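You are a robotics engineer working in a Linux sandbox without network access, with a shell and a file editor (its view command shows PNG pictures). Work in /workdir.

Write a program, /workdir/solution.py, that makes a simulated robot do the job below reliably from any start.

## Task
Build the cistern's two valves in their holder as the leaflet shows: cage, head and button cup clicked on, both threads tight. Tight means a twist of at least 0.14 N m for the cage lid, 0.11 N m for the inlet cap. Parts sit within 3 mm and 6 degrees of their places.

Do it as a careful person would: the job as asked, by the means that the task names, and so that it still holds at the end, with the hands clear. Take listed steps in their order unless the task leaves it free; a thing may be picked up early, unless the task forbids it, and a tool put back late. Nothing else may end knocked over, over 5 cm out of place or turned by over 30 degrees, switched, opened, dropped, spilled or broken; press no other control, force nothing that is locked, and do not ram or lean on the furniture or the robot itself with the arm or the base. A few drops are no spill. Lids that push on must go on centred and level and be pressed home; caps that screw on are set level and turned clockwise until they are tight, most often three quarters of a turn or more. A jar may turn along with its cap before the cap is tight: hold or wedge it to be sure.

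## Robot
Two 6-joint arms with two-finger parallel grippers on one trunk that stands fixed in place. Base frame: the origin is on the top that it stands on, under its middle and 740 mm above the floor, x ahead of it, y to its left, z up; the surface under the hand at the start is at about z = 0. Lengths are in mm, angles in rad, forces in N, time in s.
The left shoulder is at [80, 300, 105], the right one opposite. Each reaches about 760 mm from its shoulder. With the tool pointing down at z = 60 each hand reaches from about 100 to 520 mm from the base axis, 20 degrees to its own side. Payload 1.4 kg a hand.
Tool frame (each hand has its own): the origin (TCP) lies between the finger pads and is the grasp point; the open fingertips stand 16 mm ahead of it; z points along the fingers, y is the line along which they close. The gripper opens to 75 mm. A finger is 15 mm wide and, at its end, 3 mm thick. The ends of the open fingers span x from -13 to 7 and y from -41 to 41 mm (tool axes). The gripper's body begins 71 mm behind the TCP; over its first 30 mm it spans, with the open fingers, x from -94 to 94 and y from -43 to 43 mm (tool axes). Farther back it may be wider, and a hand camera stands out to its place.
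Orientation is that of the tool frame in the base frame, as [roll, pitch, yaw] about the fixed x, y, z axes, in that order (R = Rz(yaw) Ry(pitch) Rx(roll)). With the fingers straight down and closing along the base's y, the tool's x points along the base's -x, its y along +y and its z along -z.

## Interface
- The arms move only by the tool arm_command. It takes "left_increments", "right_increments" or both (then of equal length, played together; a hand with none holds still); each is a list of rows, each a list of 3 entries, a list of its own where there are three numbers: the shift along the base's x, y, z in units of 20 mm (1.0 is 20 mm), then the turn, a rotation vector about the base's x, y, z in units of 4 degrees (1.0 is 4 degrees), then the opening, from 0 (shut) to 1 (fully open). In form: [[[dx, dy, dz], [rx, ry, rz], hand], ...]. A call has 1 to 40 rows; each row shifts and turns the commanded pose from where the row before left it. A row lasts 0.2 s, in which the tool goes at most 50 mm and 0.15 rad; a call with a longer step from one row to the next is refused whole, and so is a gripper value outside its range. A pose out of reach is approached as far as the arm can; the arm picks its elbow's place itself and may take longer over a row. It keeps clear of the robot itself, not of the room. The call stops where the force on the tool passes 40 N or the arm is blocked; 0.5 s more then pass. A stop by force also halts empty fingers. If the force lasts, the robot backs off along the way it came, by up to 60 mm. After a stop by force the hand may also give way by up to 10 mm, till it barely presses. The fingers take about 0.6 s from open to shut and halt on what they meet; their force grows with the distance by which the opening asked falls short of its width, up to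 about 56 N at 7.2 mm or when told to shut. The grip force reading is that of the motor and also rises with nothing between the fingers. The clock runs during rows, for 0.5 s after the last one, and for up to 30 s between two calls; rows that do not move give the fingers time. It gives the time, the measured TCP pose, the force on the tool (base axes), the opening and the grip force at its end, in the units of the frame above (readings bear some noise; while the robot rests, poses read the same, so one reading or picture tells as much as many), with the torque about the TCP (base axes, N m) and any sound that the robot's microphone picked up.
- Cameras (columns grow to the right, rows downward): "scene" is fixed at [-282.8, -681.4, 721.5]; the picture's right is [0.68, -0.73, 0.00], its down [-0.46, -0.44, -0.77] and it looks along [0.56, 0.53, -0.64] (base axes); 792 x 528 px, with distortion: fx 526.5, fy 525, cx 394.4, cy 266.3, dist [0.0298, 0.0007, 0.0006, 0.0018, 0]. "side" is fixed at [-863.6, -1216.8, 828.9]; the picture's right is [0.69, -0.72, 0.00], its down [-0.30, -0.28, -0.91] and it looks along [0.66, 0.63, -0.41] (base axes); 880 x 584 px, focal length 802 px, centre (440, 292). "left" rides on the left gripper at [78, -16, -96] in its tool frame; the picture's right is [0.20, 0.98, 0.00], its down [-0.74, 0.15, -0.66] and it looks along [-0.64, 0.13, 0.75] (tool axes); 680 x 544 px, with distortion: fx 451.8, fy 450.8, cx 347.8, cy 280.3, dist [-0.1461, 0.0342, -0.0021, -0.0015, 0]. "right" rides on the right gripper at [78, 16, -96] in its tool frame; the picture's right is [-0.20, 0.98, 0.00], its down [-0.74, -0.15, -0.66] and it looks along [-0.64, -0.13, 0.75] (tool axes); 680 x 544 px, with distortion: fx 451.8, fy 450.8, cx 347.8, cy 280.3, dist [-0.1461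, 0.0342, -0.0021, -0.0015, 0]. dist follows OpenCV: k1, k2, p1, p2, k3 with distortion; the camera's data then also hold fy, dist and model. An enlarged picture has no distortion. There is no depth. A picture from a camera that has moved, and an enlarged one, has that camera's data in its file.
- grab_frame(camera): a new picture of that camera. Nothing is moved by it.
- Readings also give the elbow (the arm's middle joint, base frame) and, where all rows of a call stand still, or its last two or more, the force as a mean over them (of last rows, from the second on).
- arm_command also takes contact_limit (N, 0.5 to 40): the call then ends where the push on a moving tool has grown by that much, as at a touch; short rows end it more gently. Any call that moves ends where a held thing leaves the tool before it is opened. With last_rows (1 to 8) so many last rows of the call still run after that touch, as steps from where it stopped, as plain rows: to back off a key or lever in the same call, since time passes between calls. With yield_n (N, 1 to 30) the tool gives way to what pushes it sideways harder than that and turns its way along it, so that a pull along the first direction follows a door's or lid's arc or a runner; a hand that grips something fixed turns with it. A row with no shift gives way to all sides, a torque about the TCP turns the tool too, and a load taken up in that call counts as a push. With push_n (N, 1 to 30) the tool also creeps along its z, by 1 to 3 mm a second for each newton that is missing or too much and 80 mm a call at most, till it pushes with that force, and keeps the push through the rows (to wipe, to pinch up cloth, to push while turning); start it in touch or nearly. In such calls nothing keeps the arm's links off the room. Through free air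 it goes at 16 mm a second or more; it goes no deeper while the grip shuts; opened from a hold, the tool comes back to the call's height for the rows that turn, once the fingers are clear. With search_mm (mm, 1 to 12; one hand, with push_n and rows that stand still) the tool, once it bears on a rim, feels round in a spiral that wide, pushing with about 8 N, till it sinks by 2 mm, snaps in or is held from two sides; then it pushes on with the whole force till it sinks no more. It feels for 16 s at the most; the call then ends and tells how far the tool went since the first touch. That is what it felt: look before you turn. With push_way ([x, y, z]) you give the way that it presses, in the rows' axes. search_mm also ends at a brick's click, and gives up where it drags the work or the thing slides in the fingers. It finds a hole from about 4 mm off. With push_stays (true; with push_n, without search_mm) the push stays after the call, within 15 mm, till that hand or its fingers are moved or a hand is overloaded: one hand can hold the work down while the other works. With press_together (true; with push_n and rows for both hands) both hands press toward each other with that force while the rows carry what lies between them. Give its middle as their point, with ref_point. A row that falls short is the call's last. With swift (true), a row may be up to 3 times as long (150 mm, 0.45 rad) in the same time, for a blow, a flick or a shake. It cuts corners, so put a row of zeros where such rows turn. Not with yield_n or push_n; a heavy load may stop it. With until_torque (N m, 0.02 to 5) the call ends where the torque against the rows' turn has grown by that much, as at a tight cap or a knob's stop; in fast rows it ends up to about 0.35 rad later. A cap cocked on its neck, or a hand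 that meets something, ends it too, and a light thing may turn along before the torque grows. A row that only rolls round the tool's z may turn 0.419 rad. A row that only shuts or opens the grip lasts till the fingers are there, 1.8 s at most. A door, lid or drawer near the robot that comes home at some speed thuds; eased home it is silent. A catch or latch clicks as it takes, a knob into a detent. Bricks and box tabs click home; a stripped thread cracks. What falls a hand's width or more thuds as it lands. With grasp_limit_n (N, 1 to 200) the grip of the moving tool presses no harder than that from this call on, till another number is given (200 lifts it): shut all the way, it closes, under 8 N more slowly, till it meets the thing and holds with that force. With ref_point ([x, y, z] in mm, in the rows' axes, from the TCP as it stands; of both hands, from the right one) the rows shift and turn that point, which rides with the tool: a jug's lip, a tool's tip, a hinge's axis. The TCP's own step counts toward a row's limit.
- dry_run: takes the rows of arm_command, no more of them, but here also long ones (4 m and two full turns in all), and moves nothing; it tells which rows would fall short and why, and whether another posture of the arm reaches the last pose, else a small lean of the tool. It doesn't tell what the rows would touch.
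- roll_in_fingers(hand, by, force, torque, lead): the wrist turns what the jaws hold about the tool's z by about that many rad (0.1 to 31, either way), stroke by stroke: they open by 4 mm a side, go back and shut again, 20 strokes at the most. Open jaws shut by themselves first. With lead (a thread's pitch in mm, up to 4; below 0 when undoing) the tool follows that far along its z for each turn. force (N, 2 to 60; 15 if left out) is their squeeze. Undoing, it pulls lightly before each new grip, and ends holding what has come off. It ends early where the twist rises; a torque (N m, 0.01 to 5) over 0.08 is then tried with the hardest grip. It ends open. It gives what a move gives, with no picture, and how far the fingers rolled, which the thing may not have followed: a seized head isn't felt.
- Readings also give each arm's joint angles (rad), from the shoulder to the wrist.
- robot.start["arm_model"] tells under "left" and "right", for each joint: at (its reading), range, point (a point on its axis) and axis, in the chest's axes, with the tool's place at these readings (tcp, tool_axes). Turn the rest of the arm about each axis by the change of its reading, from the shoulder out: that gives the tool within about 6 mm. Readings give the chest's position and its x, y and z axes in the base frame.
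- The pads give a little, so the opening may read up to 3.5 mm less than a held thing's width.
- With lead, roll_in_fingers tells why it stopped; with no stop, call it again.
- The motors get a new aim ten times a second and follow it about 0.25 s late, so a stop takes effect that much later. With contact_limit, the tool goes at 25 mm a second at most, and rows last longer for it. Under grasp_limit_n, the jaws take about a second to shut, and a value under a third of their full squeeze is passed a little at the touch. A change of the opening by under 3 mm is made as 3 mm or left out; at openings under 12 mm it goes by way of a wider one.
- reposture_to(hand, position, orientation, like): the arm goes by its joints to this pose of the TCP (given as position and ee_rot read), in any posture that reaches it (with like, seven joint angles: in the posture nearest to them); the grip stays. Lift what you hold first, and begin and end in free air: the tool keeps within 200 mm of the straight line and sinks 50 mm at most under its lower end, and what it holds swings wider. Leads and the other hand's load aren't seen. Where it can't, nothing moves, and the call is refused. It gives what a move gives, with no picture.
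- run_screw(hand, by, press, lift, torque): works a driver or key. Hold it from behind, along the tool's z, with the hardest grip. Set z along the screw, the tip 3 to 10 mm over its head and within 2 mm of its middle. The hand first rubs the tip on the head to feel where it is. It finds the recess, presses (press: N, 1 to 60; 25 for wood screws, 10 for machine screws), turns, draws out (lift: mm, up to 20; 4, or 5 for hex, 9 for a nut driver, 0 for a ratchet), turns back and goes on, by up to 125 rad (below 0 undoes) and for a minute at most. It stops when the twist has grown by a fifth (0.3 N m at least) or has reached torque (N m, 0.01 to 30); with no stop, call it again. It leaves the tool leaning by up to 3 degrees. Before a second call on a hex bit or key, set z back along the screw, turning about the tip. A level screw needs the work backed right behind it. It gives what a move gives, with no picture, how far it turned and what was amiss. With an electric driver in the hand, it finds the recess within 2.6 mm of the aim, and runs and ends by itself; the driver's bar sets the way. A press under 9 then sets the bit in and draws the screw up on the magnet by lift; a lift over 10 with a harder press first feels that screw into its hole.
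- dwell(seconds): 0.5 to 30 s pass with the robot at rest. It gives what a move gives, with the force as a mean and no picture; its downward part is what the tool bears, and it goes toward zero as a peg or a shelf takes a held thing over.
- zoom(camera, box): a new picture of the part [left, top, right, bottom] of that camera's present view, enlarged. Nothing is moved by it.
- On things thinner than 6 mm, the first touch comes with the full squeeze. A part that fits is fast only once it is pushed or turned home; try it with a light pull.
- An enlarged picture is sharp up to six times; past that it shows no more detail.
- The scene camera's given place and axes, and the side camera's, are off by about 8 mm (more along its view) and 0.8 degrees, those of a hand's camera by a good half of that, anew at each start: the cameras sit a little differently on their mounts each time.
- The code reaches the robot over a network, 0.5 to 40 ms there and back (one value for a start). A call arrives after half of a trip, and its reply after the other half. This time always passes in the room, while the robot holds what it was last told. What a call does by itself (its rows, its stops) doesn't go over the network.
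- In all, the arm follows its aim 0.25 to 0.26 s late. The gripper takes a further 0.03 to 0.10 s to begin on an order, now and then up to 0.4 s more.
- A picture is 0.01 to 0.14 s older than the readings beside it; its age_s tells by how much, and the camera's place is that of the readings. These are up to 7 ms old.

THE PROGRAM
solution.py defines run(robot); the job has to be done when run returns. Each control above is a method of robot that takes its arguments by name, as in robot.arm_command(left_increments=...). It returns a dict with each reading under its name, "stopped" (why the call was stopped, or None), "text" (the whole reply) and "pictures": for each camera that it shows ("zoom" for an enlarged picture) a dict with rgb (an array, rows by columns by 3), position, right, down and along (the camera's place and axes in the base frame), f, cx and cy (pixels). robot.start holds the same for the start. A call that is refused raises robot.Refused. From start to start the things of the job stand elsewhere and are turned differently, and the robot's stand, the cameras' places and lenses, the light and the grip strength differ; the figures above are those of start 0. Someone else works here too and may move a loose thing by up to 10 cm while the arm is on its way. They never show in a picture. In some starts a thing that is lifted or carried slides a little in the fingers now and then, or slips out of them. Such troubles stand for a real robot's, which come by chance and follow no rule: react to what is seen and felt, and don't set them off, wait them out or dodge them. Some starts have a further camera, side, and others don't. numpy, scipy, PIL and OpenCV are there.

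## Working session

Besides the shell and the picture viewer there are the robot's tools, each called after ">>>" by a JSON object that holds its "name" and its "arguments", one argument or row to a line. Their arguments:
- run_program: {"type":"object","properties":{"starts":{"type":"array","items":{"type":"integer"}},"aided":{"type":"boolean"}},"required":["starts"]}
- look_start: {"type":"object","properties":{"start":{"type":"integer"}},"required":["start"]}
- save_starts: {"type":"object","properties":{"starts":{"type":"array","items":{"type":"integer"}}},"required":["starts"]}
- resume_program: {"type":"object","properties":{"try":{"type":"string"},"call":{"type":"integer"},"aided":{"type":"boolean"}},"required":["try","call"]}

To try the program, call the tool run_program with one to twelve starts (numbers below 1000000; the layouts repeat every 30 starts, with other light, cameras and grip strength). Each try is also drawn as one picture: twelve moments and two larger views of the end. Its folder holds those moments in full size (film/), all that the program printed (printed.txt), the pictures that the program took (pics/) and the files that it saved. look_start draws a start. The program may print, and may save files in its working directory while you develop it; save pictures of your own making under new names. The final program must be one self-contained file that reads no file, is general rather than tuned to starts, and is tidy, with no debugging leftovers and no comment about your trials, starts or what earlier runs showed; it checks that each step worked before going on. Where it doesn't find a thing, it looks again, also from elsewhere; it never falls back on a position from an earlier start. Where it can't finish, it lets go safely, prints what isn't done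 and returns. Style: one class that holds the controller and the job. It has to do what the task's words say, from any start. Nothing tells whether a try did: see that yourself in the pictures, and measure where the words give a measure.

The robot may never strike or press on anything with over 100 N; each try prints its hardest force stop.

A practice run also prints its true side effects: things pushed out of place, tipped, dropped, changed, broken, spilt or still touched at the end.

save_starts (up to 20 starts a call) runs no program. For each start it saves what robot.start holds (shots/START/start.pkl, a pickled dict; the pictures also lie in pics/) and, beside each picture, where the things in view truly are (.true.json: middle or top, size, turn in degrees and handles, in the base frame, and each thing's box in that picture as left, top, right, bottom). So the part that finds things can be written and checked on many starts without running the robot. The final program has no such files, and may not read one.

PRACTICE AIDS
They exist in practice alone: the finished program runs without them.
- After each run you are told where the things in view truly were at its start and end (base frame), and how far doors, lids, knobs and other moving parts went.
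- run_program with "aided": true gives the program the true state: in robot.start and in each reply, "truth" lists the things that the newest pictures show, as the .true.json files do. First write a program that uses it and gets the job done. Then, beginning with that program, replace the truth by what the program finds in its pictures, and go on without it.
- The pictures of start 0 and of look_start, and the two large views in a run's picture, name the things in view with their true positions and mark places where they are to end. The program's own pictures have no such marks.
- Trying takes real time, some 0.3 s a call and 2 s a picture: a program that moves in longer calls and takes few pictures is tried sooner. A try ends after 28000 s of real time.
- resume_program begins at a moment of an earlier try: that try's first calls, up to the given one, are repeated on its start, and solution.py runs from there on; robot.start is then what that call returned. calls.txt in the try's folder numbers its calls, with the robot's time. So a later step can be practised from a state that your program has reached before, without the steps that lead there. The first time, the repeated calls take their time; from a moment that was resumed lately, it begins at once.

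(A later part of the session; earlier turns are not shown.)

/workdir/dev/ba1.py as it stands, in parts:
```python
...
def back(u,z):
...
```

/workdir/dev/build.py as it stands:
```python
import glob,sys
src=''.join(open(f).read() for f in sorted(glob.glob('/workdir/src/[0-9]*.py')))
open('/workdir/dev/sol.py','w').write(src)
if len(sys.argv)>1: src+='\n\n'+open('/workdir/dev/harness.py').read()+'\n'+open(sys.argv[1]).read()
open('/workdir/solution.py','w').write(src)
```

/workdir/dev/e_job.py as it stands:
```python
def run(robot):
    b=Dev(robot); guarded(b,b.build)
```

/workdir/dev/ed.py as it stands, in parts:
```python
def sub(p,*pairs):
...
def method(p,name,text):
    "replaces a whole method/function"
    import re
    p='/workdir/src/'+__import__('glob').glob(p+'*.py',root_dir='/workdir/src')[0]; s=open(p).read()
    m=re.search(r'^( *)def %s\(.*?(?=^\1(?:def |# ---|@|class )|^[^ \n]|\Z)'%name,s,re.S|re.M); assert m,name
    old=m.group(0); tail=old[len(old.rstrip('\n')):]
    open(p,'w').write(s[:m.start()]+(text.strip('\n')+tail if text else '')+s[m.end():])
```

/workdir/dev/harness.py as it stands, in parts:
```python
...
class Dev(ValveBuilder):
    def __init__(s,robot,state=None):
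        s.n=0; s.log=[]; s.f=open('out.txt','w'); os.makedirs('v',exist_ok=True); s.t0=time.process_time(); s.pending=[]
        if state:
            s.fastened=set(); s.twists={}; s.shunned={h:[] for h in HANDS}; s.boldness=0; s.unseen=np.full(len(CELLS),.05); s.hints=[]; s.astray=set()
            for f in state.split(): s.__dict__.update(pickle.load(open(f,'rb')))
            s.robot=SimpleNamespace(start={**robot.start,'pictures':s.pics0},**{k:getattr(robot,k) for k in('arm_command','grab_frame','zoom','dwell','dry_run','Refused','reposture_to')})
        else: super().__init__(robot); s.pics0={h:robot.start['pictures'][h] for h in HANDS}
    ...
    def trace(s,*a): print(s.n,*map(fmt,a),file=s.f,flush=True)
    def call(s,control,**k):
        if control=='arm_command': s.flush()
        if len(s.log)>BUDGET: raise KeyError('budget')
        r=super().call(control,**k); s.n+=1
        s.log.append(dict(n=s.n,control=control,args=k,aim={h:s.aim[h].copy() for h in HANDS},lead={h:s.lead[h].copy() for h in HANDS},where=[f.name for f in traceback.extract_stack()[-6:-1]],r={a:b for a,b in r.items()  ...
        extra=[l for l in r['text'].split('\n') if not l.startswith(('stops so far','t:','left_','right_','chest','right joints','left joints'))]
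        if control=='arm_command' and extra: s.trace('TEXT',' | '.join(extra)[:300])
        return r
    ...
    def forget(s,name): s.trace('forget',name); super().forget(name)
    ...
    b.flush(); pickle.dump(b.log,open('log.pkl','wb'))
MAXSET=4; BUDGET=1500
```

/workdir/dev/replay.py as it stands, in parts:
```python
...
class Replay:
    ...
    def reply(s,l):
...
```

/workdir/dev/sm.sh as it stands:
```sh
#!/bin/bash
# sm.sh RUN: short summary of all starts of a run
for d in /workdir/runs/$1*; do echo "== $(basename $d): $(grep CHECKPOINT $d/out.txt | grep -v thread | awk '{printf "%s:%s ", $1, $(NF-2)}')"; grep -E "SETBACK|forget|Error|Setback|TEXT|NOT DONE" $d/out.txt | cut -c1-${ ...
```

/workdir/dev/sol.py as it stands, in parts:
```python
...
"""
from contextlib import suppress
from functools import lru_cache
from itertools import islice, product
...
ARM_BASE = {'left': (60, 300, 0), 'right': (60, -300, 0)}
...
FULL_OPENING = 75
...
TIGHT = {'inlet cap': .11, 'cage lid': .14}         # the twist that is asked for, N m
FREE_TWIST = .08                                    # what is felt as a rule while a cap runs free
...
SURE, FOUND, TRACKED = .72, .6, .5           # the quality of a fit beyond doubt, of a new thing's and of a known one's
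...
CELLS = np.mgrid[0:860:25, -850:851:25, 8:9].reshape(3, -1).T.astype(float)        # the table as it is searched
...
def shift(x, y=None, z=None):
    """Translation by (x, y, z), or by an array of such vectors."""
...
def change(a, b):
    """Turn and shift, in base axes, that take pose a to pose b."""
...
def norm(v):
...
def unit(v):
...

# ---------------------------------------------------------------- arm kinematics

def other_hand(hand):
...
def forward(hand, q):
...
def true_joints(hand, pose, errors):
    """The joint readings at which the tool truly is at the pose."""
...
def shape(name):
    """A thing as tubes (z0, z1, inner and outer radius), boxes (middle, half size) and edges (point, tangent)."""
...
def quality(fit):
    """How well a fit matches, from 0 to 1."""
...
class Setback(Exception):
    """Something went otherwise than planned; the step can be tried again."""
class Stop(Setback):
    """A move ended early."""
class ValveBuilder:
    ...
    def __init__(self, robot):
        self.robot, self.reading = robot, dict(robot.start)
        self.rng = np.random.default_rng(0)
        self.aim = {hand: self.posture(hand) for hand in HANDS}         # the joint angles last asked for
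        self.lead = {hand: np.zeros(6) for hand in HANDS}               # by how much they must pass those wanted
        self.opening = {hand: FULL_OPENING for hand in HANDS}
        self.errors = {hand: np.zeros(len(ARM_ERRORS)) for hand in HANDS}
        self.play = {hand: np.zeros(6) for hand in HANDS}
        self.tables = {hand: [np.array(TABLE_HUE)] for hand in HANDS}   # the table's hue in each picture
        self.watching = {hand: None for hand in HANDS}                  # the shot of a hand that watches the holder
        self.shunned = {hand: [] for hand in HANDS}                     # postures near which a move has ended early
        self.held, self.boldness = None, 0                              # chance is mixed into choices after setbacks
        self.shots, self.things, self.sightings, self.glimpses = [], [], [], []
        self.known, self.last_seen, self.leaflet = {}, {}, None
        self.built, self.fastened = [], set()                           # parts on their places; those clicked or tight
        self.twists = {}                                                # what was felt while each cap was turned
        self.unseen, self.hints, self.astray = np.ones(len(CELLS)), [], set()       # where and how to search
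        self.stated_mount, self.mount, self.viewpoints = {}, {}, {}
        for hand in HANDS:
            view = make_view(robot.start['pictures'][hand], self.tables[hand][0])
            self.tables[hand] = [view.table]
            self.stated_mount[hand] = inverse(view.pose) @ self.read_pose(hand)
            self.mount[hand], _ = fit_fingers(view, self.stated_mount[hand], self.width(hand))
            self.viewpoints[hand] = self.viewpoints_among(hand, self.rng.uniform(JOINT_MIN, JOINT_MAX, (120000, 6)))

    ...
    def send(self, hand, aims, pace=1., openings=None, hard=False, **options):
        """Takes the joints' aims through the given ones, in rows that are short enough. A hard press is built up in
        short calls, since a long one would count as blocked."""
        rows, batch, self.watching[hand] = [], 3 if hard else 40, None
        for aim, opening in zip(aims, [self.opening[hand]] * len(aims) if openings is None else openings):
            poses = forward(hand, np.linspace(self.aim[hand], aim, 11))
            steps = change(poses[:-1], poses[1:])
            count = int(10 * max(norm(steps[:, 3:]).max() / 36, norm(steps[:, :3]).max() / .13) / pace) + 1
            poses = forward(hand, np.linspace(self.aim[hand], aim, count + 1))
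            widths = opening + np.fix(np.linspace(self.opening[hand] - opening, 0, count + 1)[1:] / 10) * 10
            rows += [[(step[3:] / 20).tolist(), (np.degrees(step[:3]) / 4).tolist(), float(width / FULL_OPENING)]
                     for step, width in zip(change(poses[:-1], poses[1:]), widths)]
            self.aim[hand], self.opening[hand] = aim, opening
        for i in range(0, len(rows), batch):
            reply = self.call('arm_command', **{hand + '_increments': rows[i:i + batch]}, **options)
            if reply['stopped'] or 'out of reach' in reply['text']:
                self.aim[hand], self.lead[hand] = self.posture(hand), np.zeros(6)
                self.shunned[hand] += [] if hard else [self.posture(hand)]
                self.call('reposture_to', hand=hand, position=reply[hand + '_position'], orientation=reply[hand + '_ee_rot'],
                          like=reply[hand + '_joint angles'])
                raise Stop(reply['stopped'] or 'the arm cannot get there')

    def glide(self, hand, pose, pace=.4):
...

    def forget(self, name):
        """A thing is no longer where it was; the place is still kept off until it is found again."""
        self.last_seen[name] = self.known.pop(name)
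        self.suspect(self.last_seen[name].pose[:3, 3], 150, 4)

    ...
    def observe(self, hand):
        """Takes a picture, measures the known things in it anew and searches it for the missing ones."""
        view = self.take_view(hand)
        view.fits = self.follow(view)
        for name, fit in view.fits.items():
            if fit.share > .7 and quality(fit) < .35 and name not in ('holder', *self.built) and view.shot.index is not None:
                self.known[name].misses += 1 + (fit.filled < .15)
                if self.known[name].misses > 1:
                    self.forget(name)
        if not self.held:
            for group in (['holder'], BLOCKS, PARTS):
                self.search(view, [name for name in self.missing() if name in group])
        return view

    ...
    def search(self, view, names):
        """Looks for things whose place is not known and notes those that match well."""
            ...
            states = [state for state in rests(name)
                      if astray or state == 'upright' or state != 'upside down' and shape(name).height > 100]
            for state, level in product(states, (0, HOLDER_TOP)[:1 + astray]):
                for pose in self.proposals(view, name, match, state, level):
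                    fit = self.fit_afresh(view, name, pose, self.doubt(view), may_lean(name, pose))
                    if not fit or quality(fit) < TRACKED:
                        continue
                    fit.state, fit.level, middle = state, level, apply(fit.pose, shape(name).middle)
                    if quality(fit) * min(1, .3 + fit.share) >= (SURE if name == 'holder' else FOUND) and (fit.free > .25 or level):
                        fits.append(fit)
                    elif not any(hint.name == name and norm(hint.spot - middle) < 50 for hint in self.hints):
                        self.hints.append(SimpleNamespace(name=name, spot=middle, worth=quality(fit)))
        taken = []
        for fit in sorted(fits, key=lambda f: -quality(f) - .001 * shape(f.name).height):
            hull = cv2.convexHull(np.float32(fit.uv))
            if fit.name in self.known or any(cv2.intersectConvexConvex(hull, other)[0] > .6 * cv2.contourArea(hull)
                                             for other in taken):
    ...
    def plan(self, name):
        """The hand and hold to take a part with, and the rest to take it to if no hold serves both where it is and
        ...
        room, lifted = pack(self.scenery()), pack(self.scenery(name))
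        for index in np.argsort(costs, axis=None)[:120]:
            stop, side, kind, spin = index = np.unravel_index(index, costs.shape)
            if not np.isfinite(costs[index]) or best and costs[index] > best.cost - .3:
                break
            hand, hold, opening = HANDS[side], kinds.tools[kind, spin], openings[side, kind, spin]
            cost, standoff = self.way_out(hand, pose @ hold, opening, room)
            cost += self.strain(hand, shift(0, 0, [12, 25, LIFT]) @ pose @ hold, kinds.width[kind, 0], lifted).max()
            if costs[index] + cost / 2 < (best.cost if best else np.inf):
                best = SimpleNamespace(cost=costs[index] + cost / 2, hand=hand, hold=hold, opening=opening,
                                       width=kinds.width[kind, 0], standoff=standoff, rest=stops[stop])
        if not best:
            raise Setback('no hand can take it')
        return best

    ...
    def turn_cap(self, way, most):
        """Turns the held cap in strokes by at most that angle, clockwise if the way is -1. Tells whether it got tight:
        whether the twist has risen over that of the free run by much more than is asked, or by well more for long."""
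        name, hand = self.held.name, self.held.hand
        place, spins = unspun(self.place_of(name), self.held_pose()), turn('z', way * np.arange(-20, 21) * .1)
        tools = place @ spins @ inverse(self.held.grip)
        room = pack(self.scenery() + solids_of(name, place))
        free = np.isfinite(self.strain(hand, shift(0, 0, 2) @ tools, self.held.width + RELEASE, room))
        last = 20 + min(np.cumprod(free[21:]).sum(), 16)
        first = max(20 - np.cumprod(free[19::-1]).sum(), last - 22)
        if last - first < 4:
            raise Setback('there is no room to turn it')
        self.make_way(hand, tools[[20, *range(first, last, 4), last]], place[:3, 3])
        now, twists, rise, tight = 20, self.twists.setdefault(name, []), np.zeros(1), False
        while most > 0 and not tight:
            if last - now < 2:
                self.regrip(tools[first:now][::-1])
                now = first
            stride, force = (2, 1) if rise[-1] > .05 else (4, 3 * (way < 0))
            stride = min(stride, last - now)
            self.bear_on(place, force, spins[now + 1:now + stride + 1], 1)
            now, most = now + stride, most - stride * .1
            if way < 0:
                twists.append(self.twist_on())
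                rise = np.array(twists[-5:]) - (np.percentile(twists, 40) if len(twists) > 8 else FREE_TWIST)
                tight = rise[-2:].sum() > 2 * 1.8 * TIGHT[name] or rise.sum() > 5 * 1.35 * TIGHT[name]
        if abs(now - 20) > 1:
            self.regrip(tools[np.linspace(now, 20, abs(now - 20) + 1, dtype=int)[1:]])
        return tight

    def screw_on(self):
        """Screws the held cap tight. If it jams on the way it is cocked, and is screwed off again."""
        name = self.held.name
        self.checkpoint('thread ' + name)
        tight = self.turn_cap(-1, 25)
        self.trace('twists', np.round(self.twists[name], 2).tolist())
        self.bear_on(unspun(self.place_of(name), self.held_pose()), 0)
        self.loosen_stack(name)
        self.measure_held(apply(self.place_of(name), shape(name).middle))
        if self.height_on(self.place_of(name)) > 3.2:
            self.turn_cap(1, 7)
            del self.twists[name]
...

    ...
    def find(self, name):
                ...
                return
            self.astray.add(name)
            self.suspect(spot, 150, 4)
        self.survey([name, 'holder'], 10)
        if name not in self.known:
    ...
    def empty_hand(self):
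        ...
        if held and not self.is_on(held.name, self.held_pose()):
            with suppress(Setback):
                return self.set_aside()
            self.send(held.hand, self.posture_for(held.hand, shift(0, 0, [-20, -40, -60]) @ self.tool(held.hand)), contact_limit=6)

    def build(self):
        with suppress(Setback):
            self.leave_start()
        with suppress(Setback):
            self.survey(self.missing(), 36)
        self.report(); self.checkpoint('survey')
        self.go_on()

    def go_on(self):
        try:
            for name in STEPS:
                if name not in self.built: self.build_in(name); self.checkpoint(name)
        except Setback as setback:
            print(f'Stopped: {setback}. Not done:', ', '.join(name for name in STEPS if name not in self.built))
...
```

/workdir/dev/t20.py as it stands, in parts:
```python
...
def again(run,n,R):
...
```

```bash
cd /workdir/dev
python - <<'EOF'
from ed import *
sub('1','"""\nfrom contextlib','"""\nimport re\nfrom contextlib')
sub('1','''# ---------------------------------------------------------------- arm kinematics
''','''def increments(poses, openings):
    """The rows that take the tool through the poses."""
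    return [[(step[3:] / 20).tolist(), (np.degrees(step[:3]) / 4).tolist(), float(opening / FULL_OPENING)]
            for step, opening in zip(change(poses[:-1], poses[1:]), np.broadcast_to(openings, len(poses) - 1))]


# ---------------------------------------------------------------- arm kinematics
''')
sub('4','''            poses = forward(hand, np.linspace(self.aim[hand], aim, count + 1))
            widths = opening + np.fix(np.linspace(self.opening[hand] - opening, 0, count + 1)[1:] / 10) * 10
            rows += [[(step[3:] / 20).tolist(), (np.degrees(step[:3]) / 4).tolist(), float(width / FULL_OPENING)]
                     for step, width in zip(change(poses[:-1], poses[1:]), widths)]
''','''            widths = opening + np.fix(np.linspace(self.opening[hand] - opening, 0, count + 1)[1:] / 10) * 10
            rows += increments(forward(hand, np.linspace(self.aim[hand], aim, count + 1)), widths)
''')
sub('4','''                self.call('reposture_to', hand=hand, position=reply[hand + '_position'], orientation=reply[hand + '_ee_rot'],
                          like=reply[hand + '_joint angles'])
                raise Stop(reply['stopped'] or 'the arm cannot get there')
''','''                with suppress(Setback):
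                    self.call('reposture_to', hand=hand, position=reply[hand + '_position'],
                              orientation=reply[hand + '_ee_rot'], like=reply[hand + '_joint angles'])
                raise Stop(reply['stopped'] or 'the arm cannot get there')

    def too_near_itself(self, hand, tools, opening):
        """Would the robot refuse those tool poses, with some room to spare, as too near its own body?"""
        base = min(ARM_BASE.values(), key=lambda base: norm(tools[-1][:3, 3] - base))
        inward = (base - tools[-1][:3, 3]) * (1, 1, 0)
        if norm(inward) > 260 and tools[-1][0, 3] > 220:
            return False
        q = true_joints(hand, shift(3 * unit(inward)) @ tools, self.errors[hand])
        poses = forward(hand, np.r_[np.linspace(self.aim[hand], q[0], 9), q[1:]])
        text = self.call('dry_run', **{hand + '_increments': increments(poses, opening)})['text']
        short = re.search(r"(\\d+) \\(row \\d+: the arm would meet the robot's body", text)
        return bool(short) and int(short[1]) >= 8
''')
sub('6','''            if costs[index] + cost / 2 < (best.cost if best else np.inf):
                best =''','''            if costs[index] + cost / 2 < (best.cost if best else np.inf):
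                if self.too_near_itself(hand, np.array([standoff, pose @ hold]), opening):
                    self.shunned[hand].append(true_joints(hand, pose @ hold, self.errors[hand]))
                    continue
                best =''')
sub('6','''        if not best:
            raise Setback('no hand can take it')''','''        if not best:
            self.forget(name, mistrust=True)
            raise Setback('no hand can take it')''')
sub('5','''    def forget(self, name):
        """A thing is no longer where it was; the place is still kept off until it is found again."""
        self.last_seen[name] = self.known.pop(name)
''','''    def forget(self, name, mistrust=False):
        """A thing is no longer where it was; the place is still kept off until it is found again. If what was seen
        there is mistrusted, only a sure sighting will bring it back."""
        self.last_seen[name] = self.known.pop(name)
        self.decoys += [self.last_seen[name]] * mistrust
''')
sub('7','''                self.forget(name)
                raise Setback('it does not look as expected')''','''                self.forget(name, mistrust=True)
                raise Setback('it does not look as expected')''')
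sub('5','''                    if quality(fit) * min(1, .3 + fit.share) >= (SURE if name == 'holder' else FOUND) and (fit.free > .25 or level):''',
'''                    strict = name == 'holder' or shape(name).height > 100 and not astray or any(
                        decoy.name == name and norm((decoy.pose - fit.pose)[:3, 3]) < 30 for decoy in self.decoys)
                    if quality(fit) * min(1, .3 + fit.share) >= (SURE if strict else FOUND) and (fit.free > .25 or level):''')
sub('4','''        self.unseen, self.hints, self.astray = np.ones(len(CELLS)), [], set()       # where and how to search
''','''        self.unseen, self.hints, self.decoys = np.ones(len(CELLS)), [], []          # where to search, and where not
        self.astray = set()                                             # parts that may lie any way up
''')
sub('7','''            self.astray.add(name)
            raise Setback('it is nowhere to be seen')''','''            self.astray.add(name)
            self.decoys.clear()
            raise Setback('it is nowhere to be seen')''')
sub('7','''                rise = np.array(twists[-5:]) - (np.percentile(twists, 40) if len(twists) > 8 else FREE_TWIST)
                tight = rise[-2:].sum() > 2 * 1.8 * TIGHT[name] or rise.sum() > 5 * 1.35 * TIGHT[name]
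''','''                rise = np.array(twists) - (np.median(twists[:25]) if len(twists) > 8 else FREE_TWIST)
                tight = any(rise[-n:].sum() > n * times * TIGHT[name] for n, times in ((2, 2), (6, 1.4), (14, 1.05)))
''')
sub('7','''        self.trace('twists', np.round(self.twists[name], 2).tolist())
''','''        self.trace('twists', name, len(self.twists[name]), np.median(self.twists[name][:25]), np.round(self.twists[name][-15:], 2).tolist())
''')
EOF
sed -i 's/s.hints=\[\]; s.astray/s.hints=[]; s.decoys=[]; s.astray/; s/def forget(s,name): s.trace(.forget.,name); super().forget(name)/def forget(s,name,mistrust=False): s.trace("forget",name,mistrust); super().forget(name,mistrust)/; s/^MAXSET=4/MAXSET=5/' harness.py
python - <<'EOF'
import re
s=open('/workdir/dev/harness.py').read()
s=s.replace("        if control=='arm_command' and extra:","        if control=='dry_run' and 'short' in r['text']: s.trace('DRY',re.sub(r'row \\d+, [\\d, ]+ ','',r['text'])[:110])\n        if control=='arm_command' and extra:")
open('/workdir/dev/harness.py','w').write(s)
EOF
python build.py e_job.py; python -c "import sol"; grep -n "def forget" harness.py
```

```text
51:    def forget(s,name,mistrust=False): s.trace("forget",name,mistrust); super().forget(name,mistrust)
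```

>>> {"name": "run_program", "arguments": {
  "starts": [5,6,9,20,21,22,23,25]
}}

```text
start 5: the program ran to its end; ended at 975 s after 853 calls; force stops 0; side effects: none; picture: runs/048_start5/film.png
truly, at the start (base frame, mm): large gasket middle [127.0, 203.0, 6.0], turned 131.0 degrees; valve seat middle [458.0, 235.0, 77.0], turned 177.0 degrees; flush seal middle [246.0, 305.0, 8.0], turned -21.0 degrees; lift tube middle [420.0, 408.0, 43.0], turned 17.0 degrees; flush float middle [156.0, 390.0, 18.0], turned 114.0 degrees; full flush ring middle [331.0, 406.0, 11.0], turned 125.0 degrees; half flush stud middle [198.0, 130.0, 16.0], turned -129.0 degrees; small gasket middle [163.0, 58.0, 5.0], turned -1.0 degrees; inlet riser middle [416.0, -321.0, 16.0], turned 84.0 degrees; height ring middle [197.0, -249.0, 7.0], turned 97.0 degrees; inlet float middle [113.0, -115.0, 24.0], turned -32.0 degrees; inlet diaphragm middle [250.0, -45.0, 14.0], turned 94.0 degrees; valve cage middle [335.0, 541.0, 28.0], turned 0.0 degrees; cage lid middle [558.0, 491.0, 14.0], turned 162.0 degrees; button cup middle [590.0, 360.0, 14.0], turned 75.0 degrees; inlet head middle [326.0, -171.0, 19.0], turned -167.0 degrees
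truly, at the end (base frame, mm): large gasket middle [390.0, 145.0, 46.0], turned 118.0 degrees; valve seat middle [390.0, 145.0, 95.0], turned 179.0 degrees; flush seal middle [389.0, 145.0, 77.0], turned -44.0 degrees; lift tube middle [390.0, 146.0, 128.0], turned -1.0 degrees; flush float middle [390.0, 146.0, 107.0], turned -143.0 degrees; full flush ring middle [389.0, 145.0, 209.0], turned 123.0 degrees; half flush stud middle [389.0, 145.0, 214.0], turned -147.0 degrees; small gasket middle [389.0, 10.0, 45.0], turned -63.0 degrees; inlet riser middle [390.0, 10.0, 114.0], turned 88.0 degrees; height ring middle [389.0, 10.0, 112.0], turned 142.0 degrees; inlet float middle [389.0, 9.0, 143.0], turned 37.0 degrees; inlet diaphragm middle [390.0, 10.0, 232.0], turned 3.0 degrees; valve cage middle [390.0, 145.0, 119.0], turned -178.0 degrees; cage lid middle [390.0, 145.0, 181.0], turned 144.0 degrees; button cup middle [390.0, 145.0, 197.0], turned 43.0 degrees; inlet head middle [390.0, 10.0, 211.0], turned 159.0 degrees

start 6: the program ran to its end; ended at 608 s after 557 calls; force stops 0; side effects: none; picture: runs/048_start6/film.png
truly, at the start (base frame, mm): large gasket middle [330.0, 480.0, 6.0], turned 112.0 degrees; valve seat middle [534.0, 245.0, 77.0], turned 81.0 degrees; flush seal middle [130.0, 218.0, 8.0], turned -158.0 degrees; lift tube middle [671.0, 151.0, 43.0], turned 159.0 degrees; flush float middle [410.0, 228.0, 18.0], turned 144.0 degrees; full flush ring middle [362.0, 301.0, 11.0], turned -142.0 degrees; half flush stud middle [241.0, 379.0, 16.0], turned 28.0 degrees; small gasket middle [311.0, 245.0, 5.0], turned 3.0 degrees; inlet riser middle [131.0, 1.0, 16.0], turned -130.0 degrees; height ring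 middle [292.0, 114.0, 7.0], turned 110.0 degrees; inlet float middle [469.0, -13.0, 24.0], turned 138.0 degrees; inlet diaphragm middle [396.0, -129.0, 14.0], turned -73.0 degrees; valve cage middle [825.0, 255.0, 28.0], turned -28.0 degrees; cage lid middle [631.0, 353.0, 14.0], turned -67.0 degrees; button cup middle [710.0, 421.0, 14.0], turned 80.0 degrees; inlet head middle [245.0, -254.0, 19.0], turned 57.0 degrees
truly, at the end (base frame, mm): large gasket middle [449.0, 109.0, 46.0], turned 99.0 degrees; valve seat middle [449.0, 110.0, 95.0], turned 47.0 degrees; flush seal middle [449.0, 109.0, 77.0], turned 160.0 degrees; lift tube middle [448.0, 110.0, 128.0], turned 147.0 degrees; flush float middle [448.0, 111.0, 107.0], turned 100.0 degrees; full flush ring middle [362.0, 301.0, 11.0], turned -142.0 degrees; half flush stud middle [241.0, 379.0, 16.0], turned 28.0 degrees; small gasket middle [353.0, 14.0, 45.0], turned -56.0 degrees; inlet riser middle [353.0, 14.0, 114.0], turned 135.0 degrees; height ring middle [353.0, 14.0, 112.0], turned 114.0 degrees; inlet float middle [353.0, 14.0, 143.0], turned 121.0 degrees; inlet diaphragm middle [396.0, -129.0, 14.0], turned -73.0 degrees; valve cage middle [825.0, 255.0, 28.0], turned -28.0 degrees; cage lid middle [631.0, 353.0, 14.0], turned -67.0 degrees; button cup middle [710.0, 421.0, 14.0], turned 80.0 degrees; inlet head middle [353.0, 14.0, 211.0], turned 101.0 degrees
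Stopped: the valve cage could not be built in. Not done: valve cage, inlet diaphragm, inlet cap, cage lid, button cup, full flush ring, half flush stud

start 9: the program ran to its end; ended at 976 s after 812 calls; force stops 0; side effects: none; picture: runs/048_start9/film.png
truly, at the start (base frame, mm): large gasket middle [238.0, -203.0, 6.0], turned -87.0 degrees; valve seat middle [551.0, 190.0, 77.0], turned 101.0 degrees; flush seal middle [307.0, -411.0, 8.0], turned -20.0 degrees; lift tube middle [268.0, 222.0, 43.0], turned -99.0 degrees; flush float middle [123.0, -111.0, 18.0], turned -103.0 degrees; full flush ring middle [298.0, 5.0, 11.0], turned -111.0 degrees; half flush stud middle [285.0, -55.0, 16.0], turned 39.0 degrees; small gasket middle [205.0, 8.0, 5.0], turned 92.0 degrees; inlet riser middle [241.0, -380.0, 96.0], turned 171.0 degrees; height ring middle [513.0, -488.0, 7.0], turned 35.0 degrees; inlet float middle [226.0, -458.0, 24.0], turned 163.0 degrees; inlet diaphragm middle [448.0, -626.0, 14.0], turned 166.0 degrees; valve cage middle [314.0, 119.0, 28.0], turned -165.0 degrees; cage lid middle [148.0, 124.0, 14.0], turned -84.0 degrees; button cup middle [360.0, 216.0, 14.0], turned -173.0 degrees; inlet head middle [149.0, -193.0, 19.0], turned 89.0 degrees
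truly, at the end (base frame, mm): large gasket middle [390.0, -156.0, 46.0], turned -14.0 degrees; valve seat middle [390.0, -155.0, 95.0], turned 88.0 degrees; flush seal middle [390.0, -155.0, 77.0], turned 21.0 degrees; lift tube middle [390.0, -155.0, 128.0], turned -127.0 degrees; flush float middle [390.0, -156.0, 107.0], turned -87.0 degrees; full flush ring middle [390.0, -154.0, 209.0], turned -167.0 degrees; half flush stud middle [390.0, -154.0, 214.0], turned 75.0 degrees; small gasket middle [390.0, -291.0, 45.0], turned -75.0 degrees; inlet riser middle [390.0, -290.0, 114.0], turned 176.0 degrees; height ring middle [390.0, -290.0, 112.0], turned 38.0 degrees; inlet float middle [389.0, -290.0, 143.0], turned -103.0 degrees; inlet diaphragm middle [389.0, -290.0, 232.0], turned 44.0 degrees; valve cage middle [390.0, -155.0, 119.0], turned 136.0 degrees; cage lid middle [390.0, -155.0, 181.0], turned -127.0 degrees; button cup middle [390.0, -155.0, 197.0], turned 177.0 degrees; inlet head middle [390.0, -290.0, 211.0], turned -9.0 degrees

start 20: the program ran to its end; ended at 804 s after 620 calls; force stops 0; side effects: none; picture: runs/048_start20/film.png
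truly, at the start (base frame, mm): large gasket middle [262.0, 344.0, 6.0], turned -26.0 degrees; valve seat middle [370.0, 532.0, 28.0], turned -17.0 degrees; flush seal middle [288.0, 136.0, 8.0], turned -48.0 degrees; lift tube middle [436.0, 733.0, 43.0], turned 121.0 degrees; flush float middle [446.0, 627.0, 18.0], turned 106.0 degrees; full flush ring middle [232.0, 748.0, 11.0], turned -149.0 degrees; half flush stud middle [242.0, 561.0, 16.0], turned -26.0 degrees; small gasket middle [499.0, 331.0, 5.0], turned 25.0 degrees; inlet riser middle [130.0, -25.0, 16.0], turned 170.0 degrees; height ring middle [142.0, 240.0, 7.0], turned 65.0 degrees; inlet float middle [243.0, 15.0, 24.0], turned 125.0 degrees; inlet diaphragm middle [281.0, 210.0, 14.0], turned -109.0 degrees; valve cage middle [331.0, 693.0, 28.0], turned 142.0 degrees; cage lid middle [309.0, 562.0, 14.0], turned -71.0 degrees; button cup middle [199.0, 481.0, 14.0], turned 138.0 degrees; inlet head middle [463.0, -55.0, 19.0], turned 124.0 degrees
truly, at the end (base frame, mm): large gasket middle [390.0, 346.0, 46.0], turned 23.0 degrees; valve seat middle [390.0, 345.0, 95.0], turned 2.0 degrees; flush seal middle [391.0, 346.0, 77.0], turned -17.0 degrees; lift tube middle [391.0, 345.0, 128.0], turned 56.0 degrees; flush float middle [391.0, 345.0, 107.0], turned 47.0 degrees; full flush ring middle [232.0, 748.0, 11.0], turned -149.0 degrees; half flush stud middle [242.0, 561.0, 16.0], turned -26.0 degrees; small gasket middle [389.0, 210.0, 45.0], turned -20.0 degrees; inlet riser middle [390.0, 210.0, 114.0], turned -179.0 degrees; height ring middle [390.0, 210.0, 112.0], turned 48.0 degrees; inlet float middle [389.0, 211.0, 143.0], turned 125.0 degrees; inlet diaphragm middle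 [281.0, 210.0, 14.0], turned -109.0 degrees; valve cage middle [722.0, 571.0, 28.0], turned -7.0 degrees; cage lid middle [309.0, 562.0, 14.0], turned -71.0 degrees; button cup middle [199.0, 481.0, 14.0], turned 138.0 degrees; inlet head middle [390.0, 210.0, 211.0], turned 110.0 degrees
Stopped: the valve cage could not be built in. Not done: valve cage, inlet diaphragm, inlet cap, cage lid, button cup, full flush ring, half flush stud

start 21: the program ran to its end; ended at 1079 s after 851 calls; force stops 0; side effects: none; picture: runs/048_start21/film.png
truly, at the start (base frame, mm): large gasket middle [284.0, -173.0, 6.0], turned -93.0 degrees; valve seat middle [224.0, 170.0, 77.0], turned 10.0 degrees; flush seal middle [315.0, -8.0, 8.0], turned 176.0 degrees; lift tube middle [387.0, 123.0, 43.0], turned -105.0 degrees; flush float middle [224.0, -15.0, 18.0], turned -69.0 degrees; full flush ring middle [108.0, -52.0, 11.0], turned -156.0 degrees; half flush stud middle [495.0, -65.0, 16.0], turned 27.0 degrees; small gasket middle [279.0, -322.0, 5.0], turned -93.0 degrees; inlet riser middle [471.0, -439.0, 22.0], turned -173.0 degrees; height ring middle [290.0, -478.0, 7.0], turned -18.0 degrees; inlet float middle [195.0, -290.0, 24.0], turned 46.0 degrees; inlet diaphragm middle [221.0, -438.0, 14.0], turned 165.0 degrees; valve cage middle [512.0, 161.0, 28.0], turned -97.0 degrees; cage lid middle [144.0, -155.0, 14.0], turned -97.0 degrees; button cup middle [258.0, 69.0, 14.0], turned 21.0 degrees; inlet head middle [197.0, -501.0, 19.0], turned -147.0 degrees
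truly, at the end (base frame, mm): large gasket middle [390.0, -155.0, 46.0], turned -57.0 degrees; valve seat middle [390.0, -155.0, 95.0], turned -92.0 degrees; flush seal middle [391.0, -155.0, 77.0], turned 153.0 degrees; lift tube middle [389.0, -155.0, 128.0], turned -150.0 degrees; flush float middle [389.0, -155.0, 107.0], turned -70.0 degrees; full flush ring middle [390.0, -156.0, 209.0], turned 85.0 degrees; half flush stud middle [390.0, -155.0, 214.0], turned -31.0 degrees; small gasket middle [390.0, -290.0, 45.0], turned -77.0 degrees; inlet riser middle [390.0, -290.0, 114.0], turned 87.0 degrees; height ring middle [390.0, -289.0, 112.0], turned 57.0 degrees; inlet float middle [390.0, -290.0, 143.0], turned 4.0 degrees; inlet diaphragm middle [390.0, -290.0, 232.0], turned 115.0 degrees; valve cage middle [390.0, -155.0, 119.0], turned 105.0 degrees; cage lid middle [390.0, -155.0, 181.0], turned -172.0 degrees; button cup middle [390.0, -155.0, 197.0], turned -23.0 degrees; inlet head middle [390.0, -290.0, 211.0], turned -46.0 degrees

start 22: the program ran to its end; ended at 1322 s after 1002 calls; force stops 0; side effects: none; picture: runs/048_start22/film.png
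truly, at the start (base frame, mm): large gasket middle [184.0, 105.0, 6.0], turned 58.0 degrees; valve seat middle [539.0, 203.0, 41.0], turned 78.0 degrees; flush seal middle [332.0, 283.0, 8.0], turned 71.0 degrees; lift tube middle [259.0, 0.0, 43.0], turned -16.0 degrees; flush float middle [391.0, 442.0, 18.0], turned -72.0 degrees; full flush ring middle [207.0, 445.0, 11.0], turned 158.0 degrees; half flush stud middle [312.0, 521.0, 16.0], turned 119.0 degrees; small gasket middle [290.0, 372.0, 5.0], turned -73.0 degrees; inlet riser middle [500.0, -79.0, 16.0], turned -16.0 degrees; height ring middle [151.0, -25.0, 7.0], turned -47.0 degrees; inlet float middle [263.0, -78.0, 24.0], turned 50.0 degrees; inlet diaphragm middle [429.0, -276.0, 14.0], turned -95.0 degrees; valve cage middle [531.0, 345.0, 28.0], turned -143.0 degrees; cage lid middle [276.0, 127.0, 14.0], turned -114.0 degrees; button cup middle [517.0, 464.0, 14.0], turned 151.0 degrees; inlet head middle [468.0, 114.0, 19.0], turned -170.0 degrees
truly, at the end (base frame, mm): large gasket middle [390.0, 145.0, 46.0], turned 26.0 degrees; valve seat middle [390.0, 145.0, 95.0], turned 90.0 degrees; flush seal middle [389.0, 145.0, 77.0], turned 60.0 degrees; lift tube middle [390.0, 146.0, 128.0], turned -24.0 degrees; flush float middle [391.0, 146.0, 107.0], turned -81.0 degrees; full flush ring middle [207.0, 445.0, 11.0], turned 158.0 degrees; half flush stud middle [312.0, 521.0, 16.0], turned 119.0 degrees; small gasket middle [390.0, 9.0, 45.0], turned 166.0 degrees; inlet riser middle [390.0, 10.0, 114.0], turned 177.0 degrees; height ring middle [390.0, 10.0, 112.0], turned 29.0 degrees; inlet float middle [391.0, 9.0, 143.0], turned 63.0 degrees; inlet diaphragm middle [390.0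, 10.0, 232.0], turned -158.0 degrees; valve cage middle [390.0, 145.0, 119.0], turned 93.0 degrees; cage lid middle [390.0, 145.0, 181.0], turned -119.0 degrees; button cup middle [517.0, 464.0, 14.0], turned 151.0 degrees; inlet head middle [390.0, 10.0, 211.0], turned 5.0 degrees
Stopped: the cage lid could not be built in. Not done: cage lid, button cup, full flush ring, half flush stud

start 23: the program ran to its end; ended at 1100 s after 912 calls; force stops 0; side effects: none; picture: runs/048_start23/film.png
truly, at the start (base frame, mm): large gasket middle [81.0, -163.0, 6.0], turned -98.0 degrees; valve seat middle [311.0, 132.0, 77.0], turned 18.0 degrees; flush seal middle [236.0, -278.0, 8.0], turned 81.0 degrees; lift tube middle [229.0, 43.0, 43.0], turned -110.0 degrees; flush float middle [430.0, 233.0, 18.0], turned -125.0 degrees; full flush ring middle [389.0, 150.0, 11.0], turned 18.0 degrees; half flush stud middle [332.0, 213.0, 16.0], turned 144.0 degrees; small gasket middle [342.0, -556.0, 5.0], turned 90.0 degrees; inlet riser middle [415.0, -422.0, 30.0], turned -57.0 degrees; height ring middle [237.0, -404.0, 7.0], turned -117.0 degrees; inlet float middle [129.0, -467.0, 24.0], turned 62.0 degrees; inlet diaphragm middle [152.0, -280.0, 14.0], turned 32.0 degrees; valve cage middle [496.0, 120.0, 28.0], turned -114.0 degrees; cage lid middle [142.0, 49.0, 14.0], turned 115.0 degrees; button cup middle [224.0, -112.0, 14.0], turned -14.0 degrees; inlet head middle [286.0, -492.0, 19.0], turned 47.0 degrees
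truly, at the end (base frame, mm): large gasket middle [340.0, -104.0, 46.0], turned -49.0 degrees; valve seat middle [340.0, -105.0, 95.0], turned -2.0 degrees; flush seal middle [340.0, -105.0, 77.0], turned 24.0 degrees; lift tube middle [340.0, -104.0, 128.0], turned -124.0 degrees; flush float middle [339.0, -104.0, 107.0], turned -139.0 degrees; full flush ring middle [339.0, -105.0, 209.0], turned 28.0 degrees; half flush stud middle [339.0, -106.0, 214.0], turned 108.0 degrees; small gasket middle [340.0, -240.0, 45.0], turned 149.0 degrees; inlet riser middle [340.0, -240.0, 114.0], turned -3.0 degrees; height ring middle [340.0, -240.0, 112.0], turned -16.0 degrees; inlet float middle [339.0, -240.0, 143.0], turned 101.0 degrees; inlet diaphragm middle [340.0, -240.0, 232.0], turned -21.0 degrees; valve cage middle [340.0, -105.0, 119.0], turned 173.0 degrees; cage lid middle [340.0, -105.0, 181.0], turned 41.0 degrees; button cup middle [340.0, -105.0, 197.0], turned 70.0 degrees; inlet head middle [340.0, -240.0, 211.0], turned 6.0 degrees

start 25: the program ran to its end; ended at 978 s after 789 calls; force stops 0; side effects: none; picture: runs/048_start25/film.png
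truly, at the start (base frame, mm): large gasket middle [290.0, -88.0, 6.0], turned -152.0 degrees; valve seat middle [316.0, 131.0, 77.0], turned -62.0 degrees; flush seal middle [211.0, 13.0, 8.0], turned 157.0 degrees; lift tube middle [275.0, -201.0, 43.0], turned 7.0 degrees; flush float middle [162.0, -148.0, 18.0], turned 1.0 degrees; full flush ring middle [238.0, 151.0, 11.0], turned -177.0 degrees; half flush stud middle [239.0, 234.0, 16.0], turned -36.0 degrees; small gasket middle [181.0, -459.0, 5.0], turned -44.0 degrees; inlet riser middle [296.0, -532.0, 25.0], turned 146.0 degrees; height ring middle [286.0, -535.0, 7.0], turned 73.0 degrees; inlet float middle [546.0, -506.0, 24.0], turned -135.0 degrees; inlet diaphragm middle [261.0, -266.0, 14.0], turned 160.0 degrees; valve cage middle [117.0, 106.0, 28.0], turned -67.0 degrees; cage lid middle [511.0, 6.0, 14.0], turned 25.0 degrees; button cup middle [315.0, 17.0, 14.0], turned 158.0 degrees; inlet head middle [514.0, -207.0, 19.0], turned -120.0 degrees
truly, at the end (base frame, mm): large gasket middle [389.0, -155.0, 46.0], turned -143.0 degrees; valve seat middle [390.0, -155.0, 95.0], turned -92.0 degrees; flush seal middle [390.0, -155.0, 77.0], turned 17.0 degrees; lift tube middle [389.0, -155.0, 128.0], turned -27.0 degrees; flush float middle [389.0, -155.0, 107.0], turned -2.0 degrees; full flush ring middle [390.0, -156.0, 209.0], turned 131.0 degrees; half flush stud middle [390.0, -155.0, 214.0], turned -58.0 degrees; small gasket middle [390.0, -291.0, 45.0], turned 16.0 degrees; inlet riser middle [390.0, -290.0, 114.0], turned 87.0 degrees; height ring middle [390.0, -290.0, 112.0], turned 170.0 degrees; inlet float middle [390.0, -291.0, 143.0], turned -124.0 degrees; inlet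 diaphragm middle [390.0, -290.0, 232.0], turned 100.0 degrees; valve cage middle [390.0, -155.0, 119.0], turned 139.0 degrees; cage lid middle [390.0, -155.0, 181.0], turned 94.0 degrees; button cup middle [390.0, -155.0, 197.0], turned 152.0 degrees; inlet head middle [390.0, -290.0, 211.0], turned 60.0 degrees
```

```bash
cd /workdir; dev/sm.sh 048 130 14 | grep -v "heard: snap"; grep -h twists runs/048*/out.txt
```

```text
== 048_start20: 26:survey 54:gasket 83:gasket 123:riser 239:seat 316:ring 367:seal 406:tube 439:float 474:float 518:head 
157 SETBACK valve seat it cannot be set down with this hold
160 SETBACK valve seat it cannot be set down with this hold
247 TEXT right hand out of reach, approached as far as the arm can: row 5 (row 5: the arm would meet the robot's body; short by 11
248 SETBACK height ring the arm cannot get there
533 TEXT stopped in row 13 (left hand): the held thing left the tool; the commanded pose is now the measured one
534 SETBACK valve cage stopped in row 13 (left hand): the held thing left the tool; the commanded pose is now the measured one
556 SETBACK valve cage it is nowhere to be seen
576 SETBACK valve cage it is nowhere to be seen
578 forget valve cage True
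578 SETBACK valve cage no hand can take it
598 SETBACK valve cage it is nowhere to be seen
618 SETBACK valve cage it is nowhere to be seen
618 NOT DONE the valve cage could not be built in
== 048_start21: 22:survey 48:gasket 82:gasket 186:riser 230:seat 263:ring 313:seal 346:tube 385:float 419:float 453:head 520:cage 548:diaphragm 670:cap 769:lid 800:cup 827:ring 849:stud 
== 048_start22: 36:survey 63:gasket 94:gasket 279:riser 328:seat 361:ring 445:seal 477:tube 509:float 563:float 621:head 671:cage 699:diaphragm 808:cap 
146 SETBACK inlet riser the place is out of reach
179 SETBACK inlet riser the place is out of reach
206 SETBACK inlet riser it cannot be set down with this hold
209 SETBACK inlet riser it cannot be set down with this hold
415 SETBACK flush seal it is not right down
896 TEXT stopped in row 4 (left hand): the held thing left the tool; the commanded pose is now the measured one
897 SETBACK cage lid stopped in row 4 (left hand): the held thing left the tool; the commanded pose is now the measured one
918 SETBACK cage lid it is nowhere to be seen
939 SETBACK cage lid it is nowhere to be seen
959 SETBACK cage lid it is nowhere to be seen
980 SETBACK cage lid it is nowhere to be seen
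1000 SETBACK cage lid it is nowhere to be seen
== 048_start23: 16:survey 45:gasket 74:gasket 161:riser 204:seat 234:ring 341:seal 377:tube 406:float 473:float 509:head 557:cage 616:diaphragm 712:cap 814:lid 849:cup 885:ring 910:stud 
12 forget flush seal False
280 SETBACK flush seal it is not right down
282 SETBACK flush seal it is no longer where it was
313 SETBACK flush seal it is not right down
== 048_start25: 38:survey 63:gasket 98:gasket 139:riser 176:seat 207:ring 256:seal 297:tube 336:float 367:float 404:head 453:cage 483:diaphragm 588:cap 686:lid 722:cup 755:ring 787:stud 
299 forget inlet float True
299 SETBACK inlet float it does not look as expected
== 048_start5: 24:survey 54:gasket 87:gasket 153:riser 205:seat 239:ring 320:seal 354:tube 394:float 439:float 473:head 525:cage 556:diaphragm 666:cap 765:lid 802:cup 826:ring 851:stud 
288 SETBACK flush seal it is not right down
== 048_start6: 18:survey 47:gasket 83:gasket 225:riser 283:seat 315:ring 398:seal 436:tube 470:float 503:float 545:head 
194 SETBACK inlet riser it does not go on
230 SETBACK valve seat it is no longer where it was
297 forget inlet diaphragm False
545 forget valve cage True
545 SETBACK valve cage no hand can take it
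547 forget valve cage True
547 SETBACK valve cage no hand can take it
549 forget valve cage True
549 SETBACK valve cage no hand can take it
551 forget valve cage True
551 SETBACK valve cage no hand can take it
553 forget valve cage True
553 SETBACK valve cage no hand can take it
== 048_start9: 22:survey 56:gasket 83:gasket 141:riser 194:seat 228:ring 294:seal 330:tube 362:float 395:float 442:head 492:cage 524:diaphragm 626:cap 722:lid 759:cup 787:ring 810:stud 
134 TEXT stopped in row 1 (left hand): the arm was blocked; the commanded pose is now the measured one
250 TEXT stopped in row 1 (right hand): the held thing left the tool; the commanded pose is now the measured one
251 SETBACK flush seal stopped in row 1 (right hand): the held thing left the tool; the commanded pose is now the measured one
255 SETBACK flush seal it is not right down
405 forget inlet head False
405 SETBACK inlet head the fingers missed it
663 twists inlet cap 36 0.06 [0.08, 0.06, 0.05, 0.07, 0.08, 0.02, 0.05, 0.09, 0.08, 0.07, 0.18, 0.27, 0.25, 0.3, 0.27]
762 twists cage lid 34 0.08 [0.07, 0.09, 0.08, 0.1, 0.1, 0.01, 0.04, 0.05, 0.08, 0.05, 0.07, 0.1, 0.25, 0.44, 0.5]
801 twists inlet cap 38 0.08 [0.07, 0.05, 0.05, 0.05, 0.08, 0.05, 0.06, 0.1, 0.11, 0.24, 0.27, 0.24, 0.26, 0.21, 0.21]
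705 twists inlet cap 37 0.07 [0.03, 0.06, 0.09, 0.08, 0.1, 0.09, 0.05, 0.08, 0.12, 0.22, 0.24, 0.23, 0.21, 0.22, 0.27]
807 twists cage lid 35 0.07 [0.09, 0.04, 0.05, 0.04, 0.11, 0.09, 0.09, 0.07, 0.09, 0.06, 0.08, 0.07, 0.3, 0.31, 0.4]
581 twists inlet cap 42 0.07 [0.06, 0.08, 0.09, 0.1, 0.16, 0.24, 0.23, 0.22, 0.21, 0.21, 0.23, 0.22, 0.22, 0.23, 0.2]
679 twists cage lid 35 0.06 [0.03, 0.08, 0.07, 0.11, 0.07, 0.06, 0.11, 0.08, 0.04, 0.07, 0.04, 0.09, 0.2, 0.32, 0.46]
659 twists inlet cap 40 0.08 [0.07, 0.1, -0.01, 0.09, 0.08, 0.09, 0.14, 0.2, 0.21, 0.18, 0.2, 0.27, 0.25, 0.25, 0.26]
758 twists cage lid 36 0.08 [0.09, 0.09, 0.12, 0.05, 0.1, 0.07, 0.06, 0.07, 0.04, 0.09, 0.07, 0.19, 0.27, 0.39, 0.36]
619 twists inlet cap 43 0.07 [0.09, 0.09, 0.06, 0.16, 0.24, 0.22, 0.2, 0.2, 0.24, 0.2, 0.17, 0.22, 0.16, 0.23, 0.28]
715 twists cage lid 34 0.08 [0.0, 0.09, 0.03, 0.07, 0.06, 0.05, 0.09, 0.07, 0.11, 0.12, 0.03, 0.07, 0.17, 0.3, 0.47]
```

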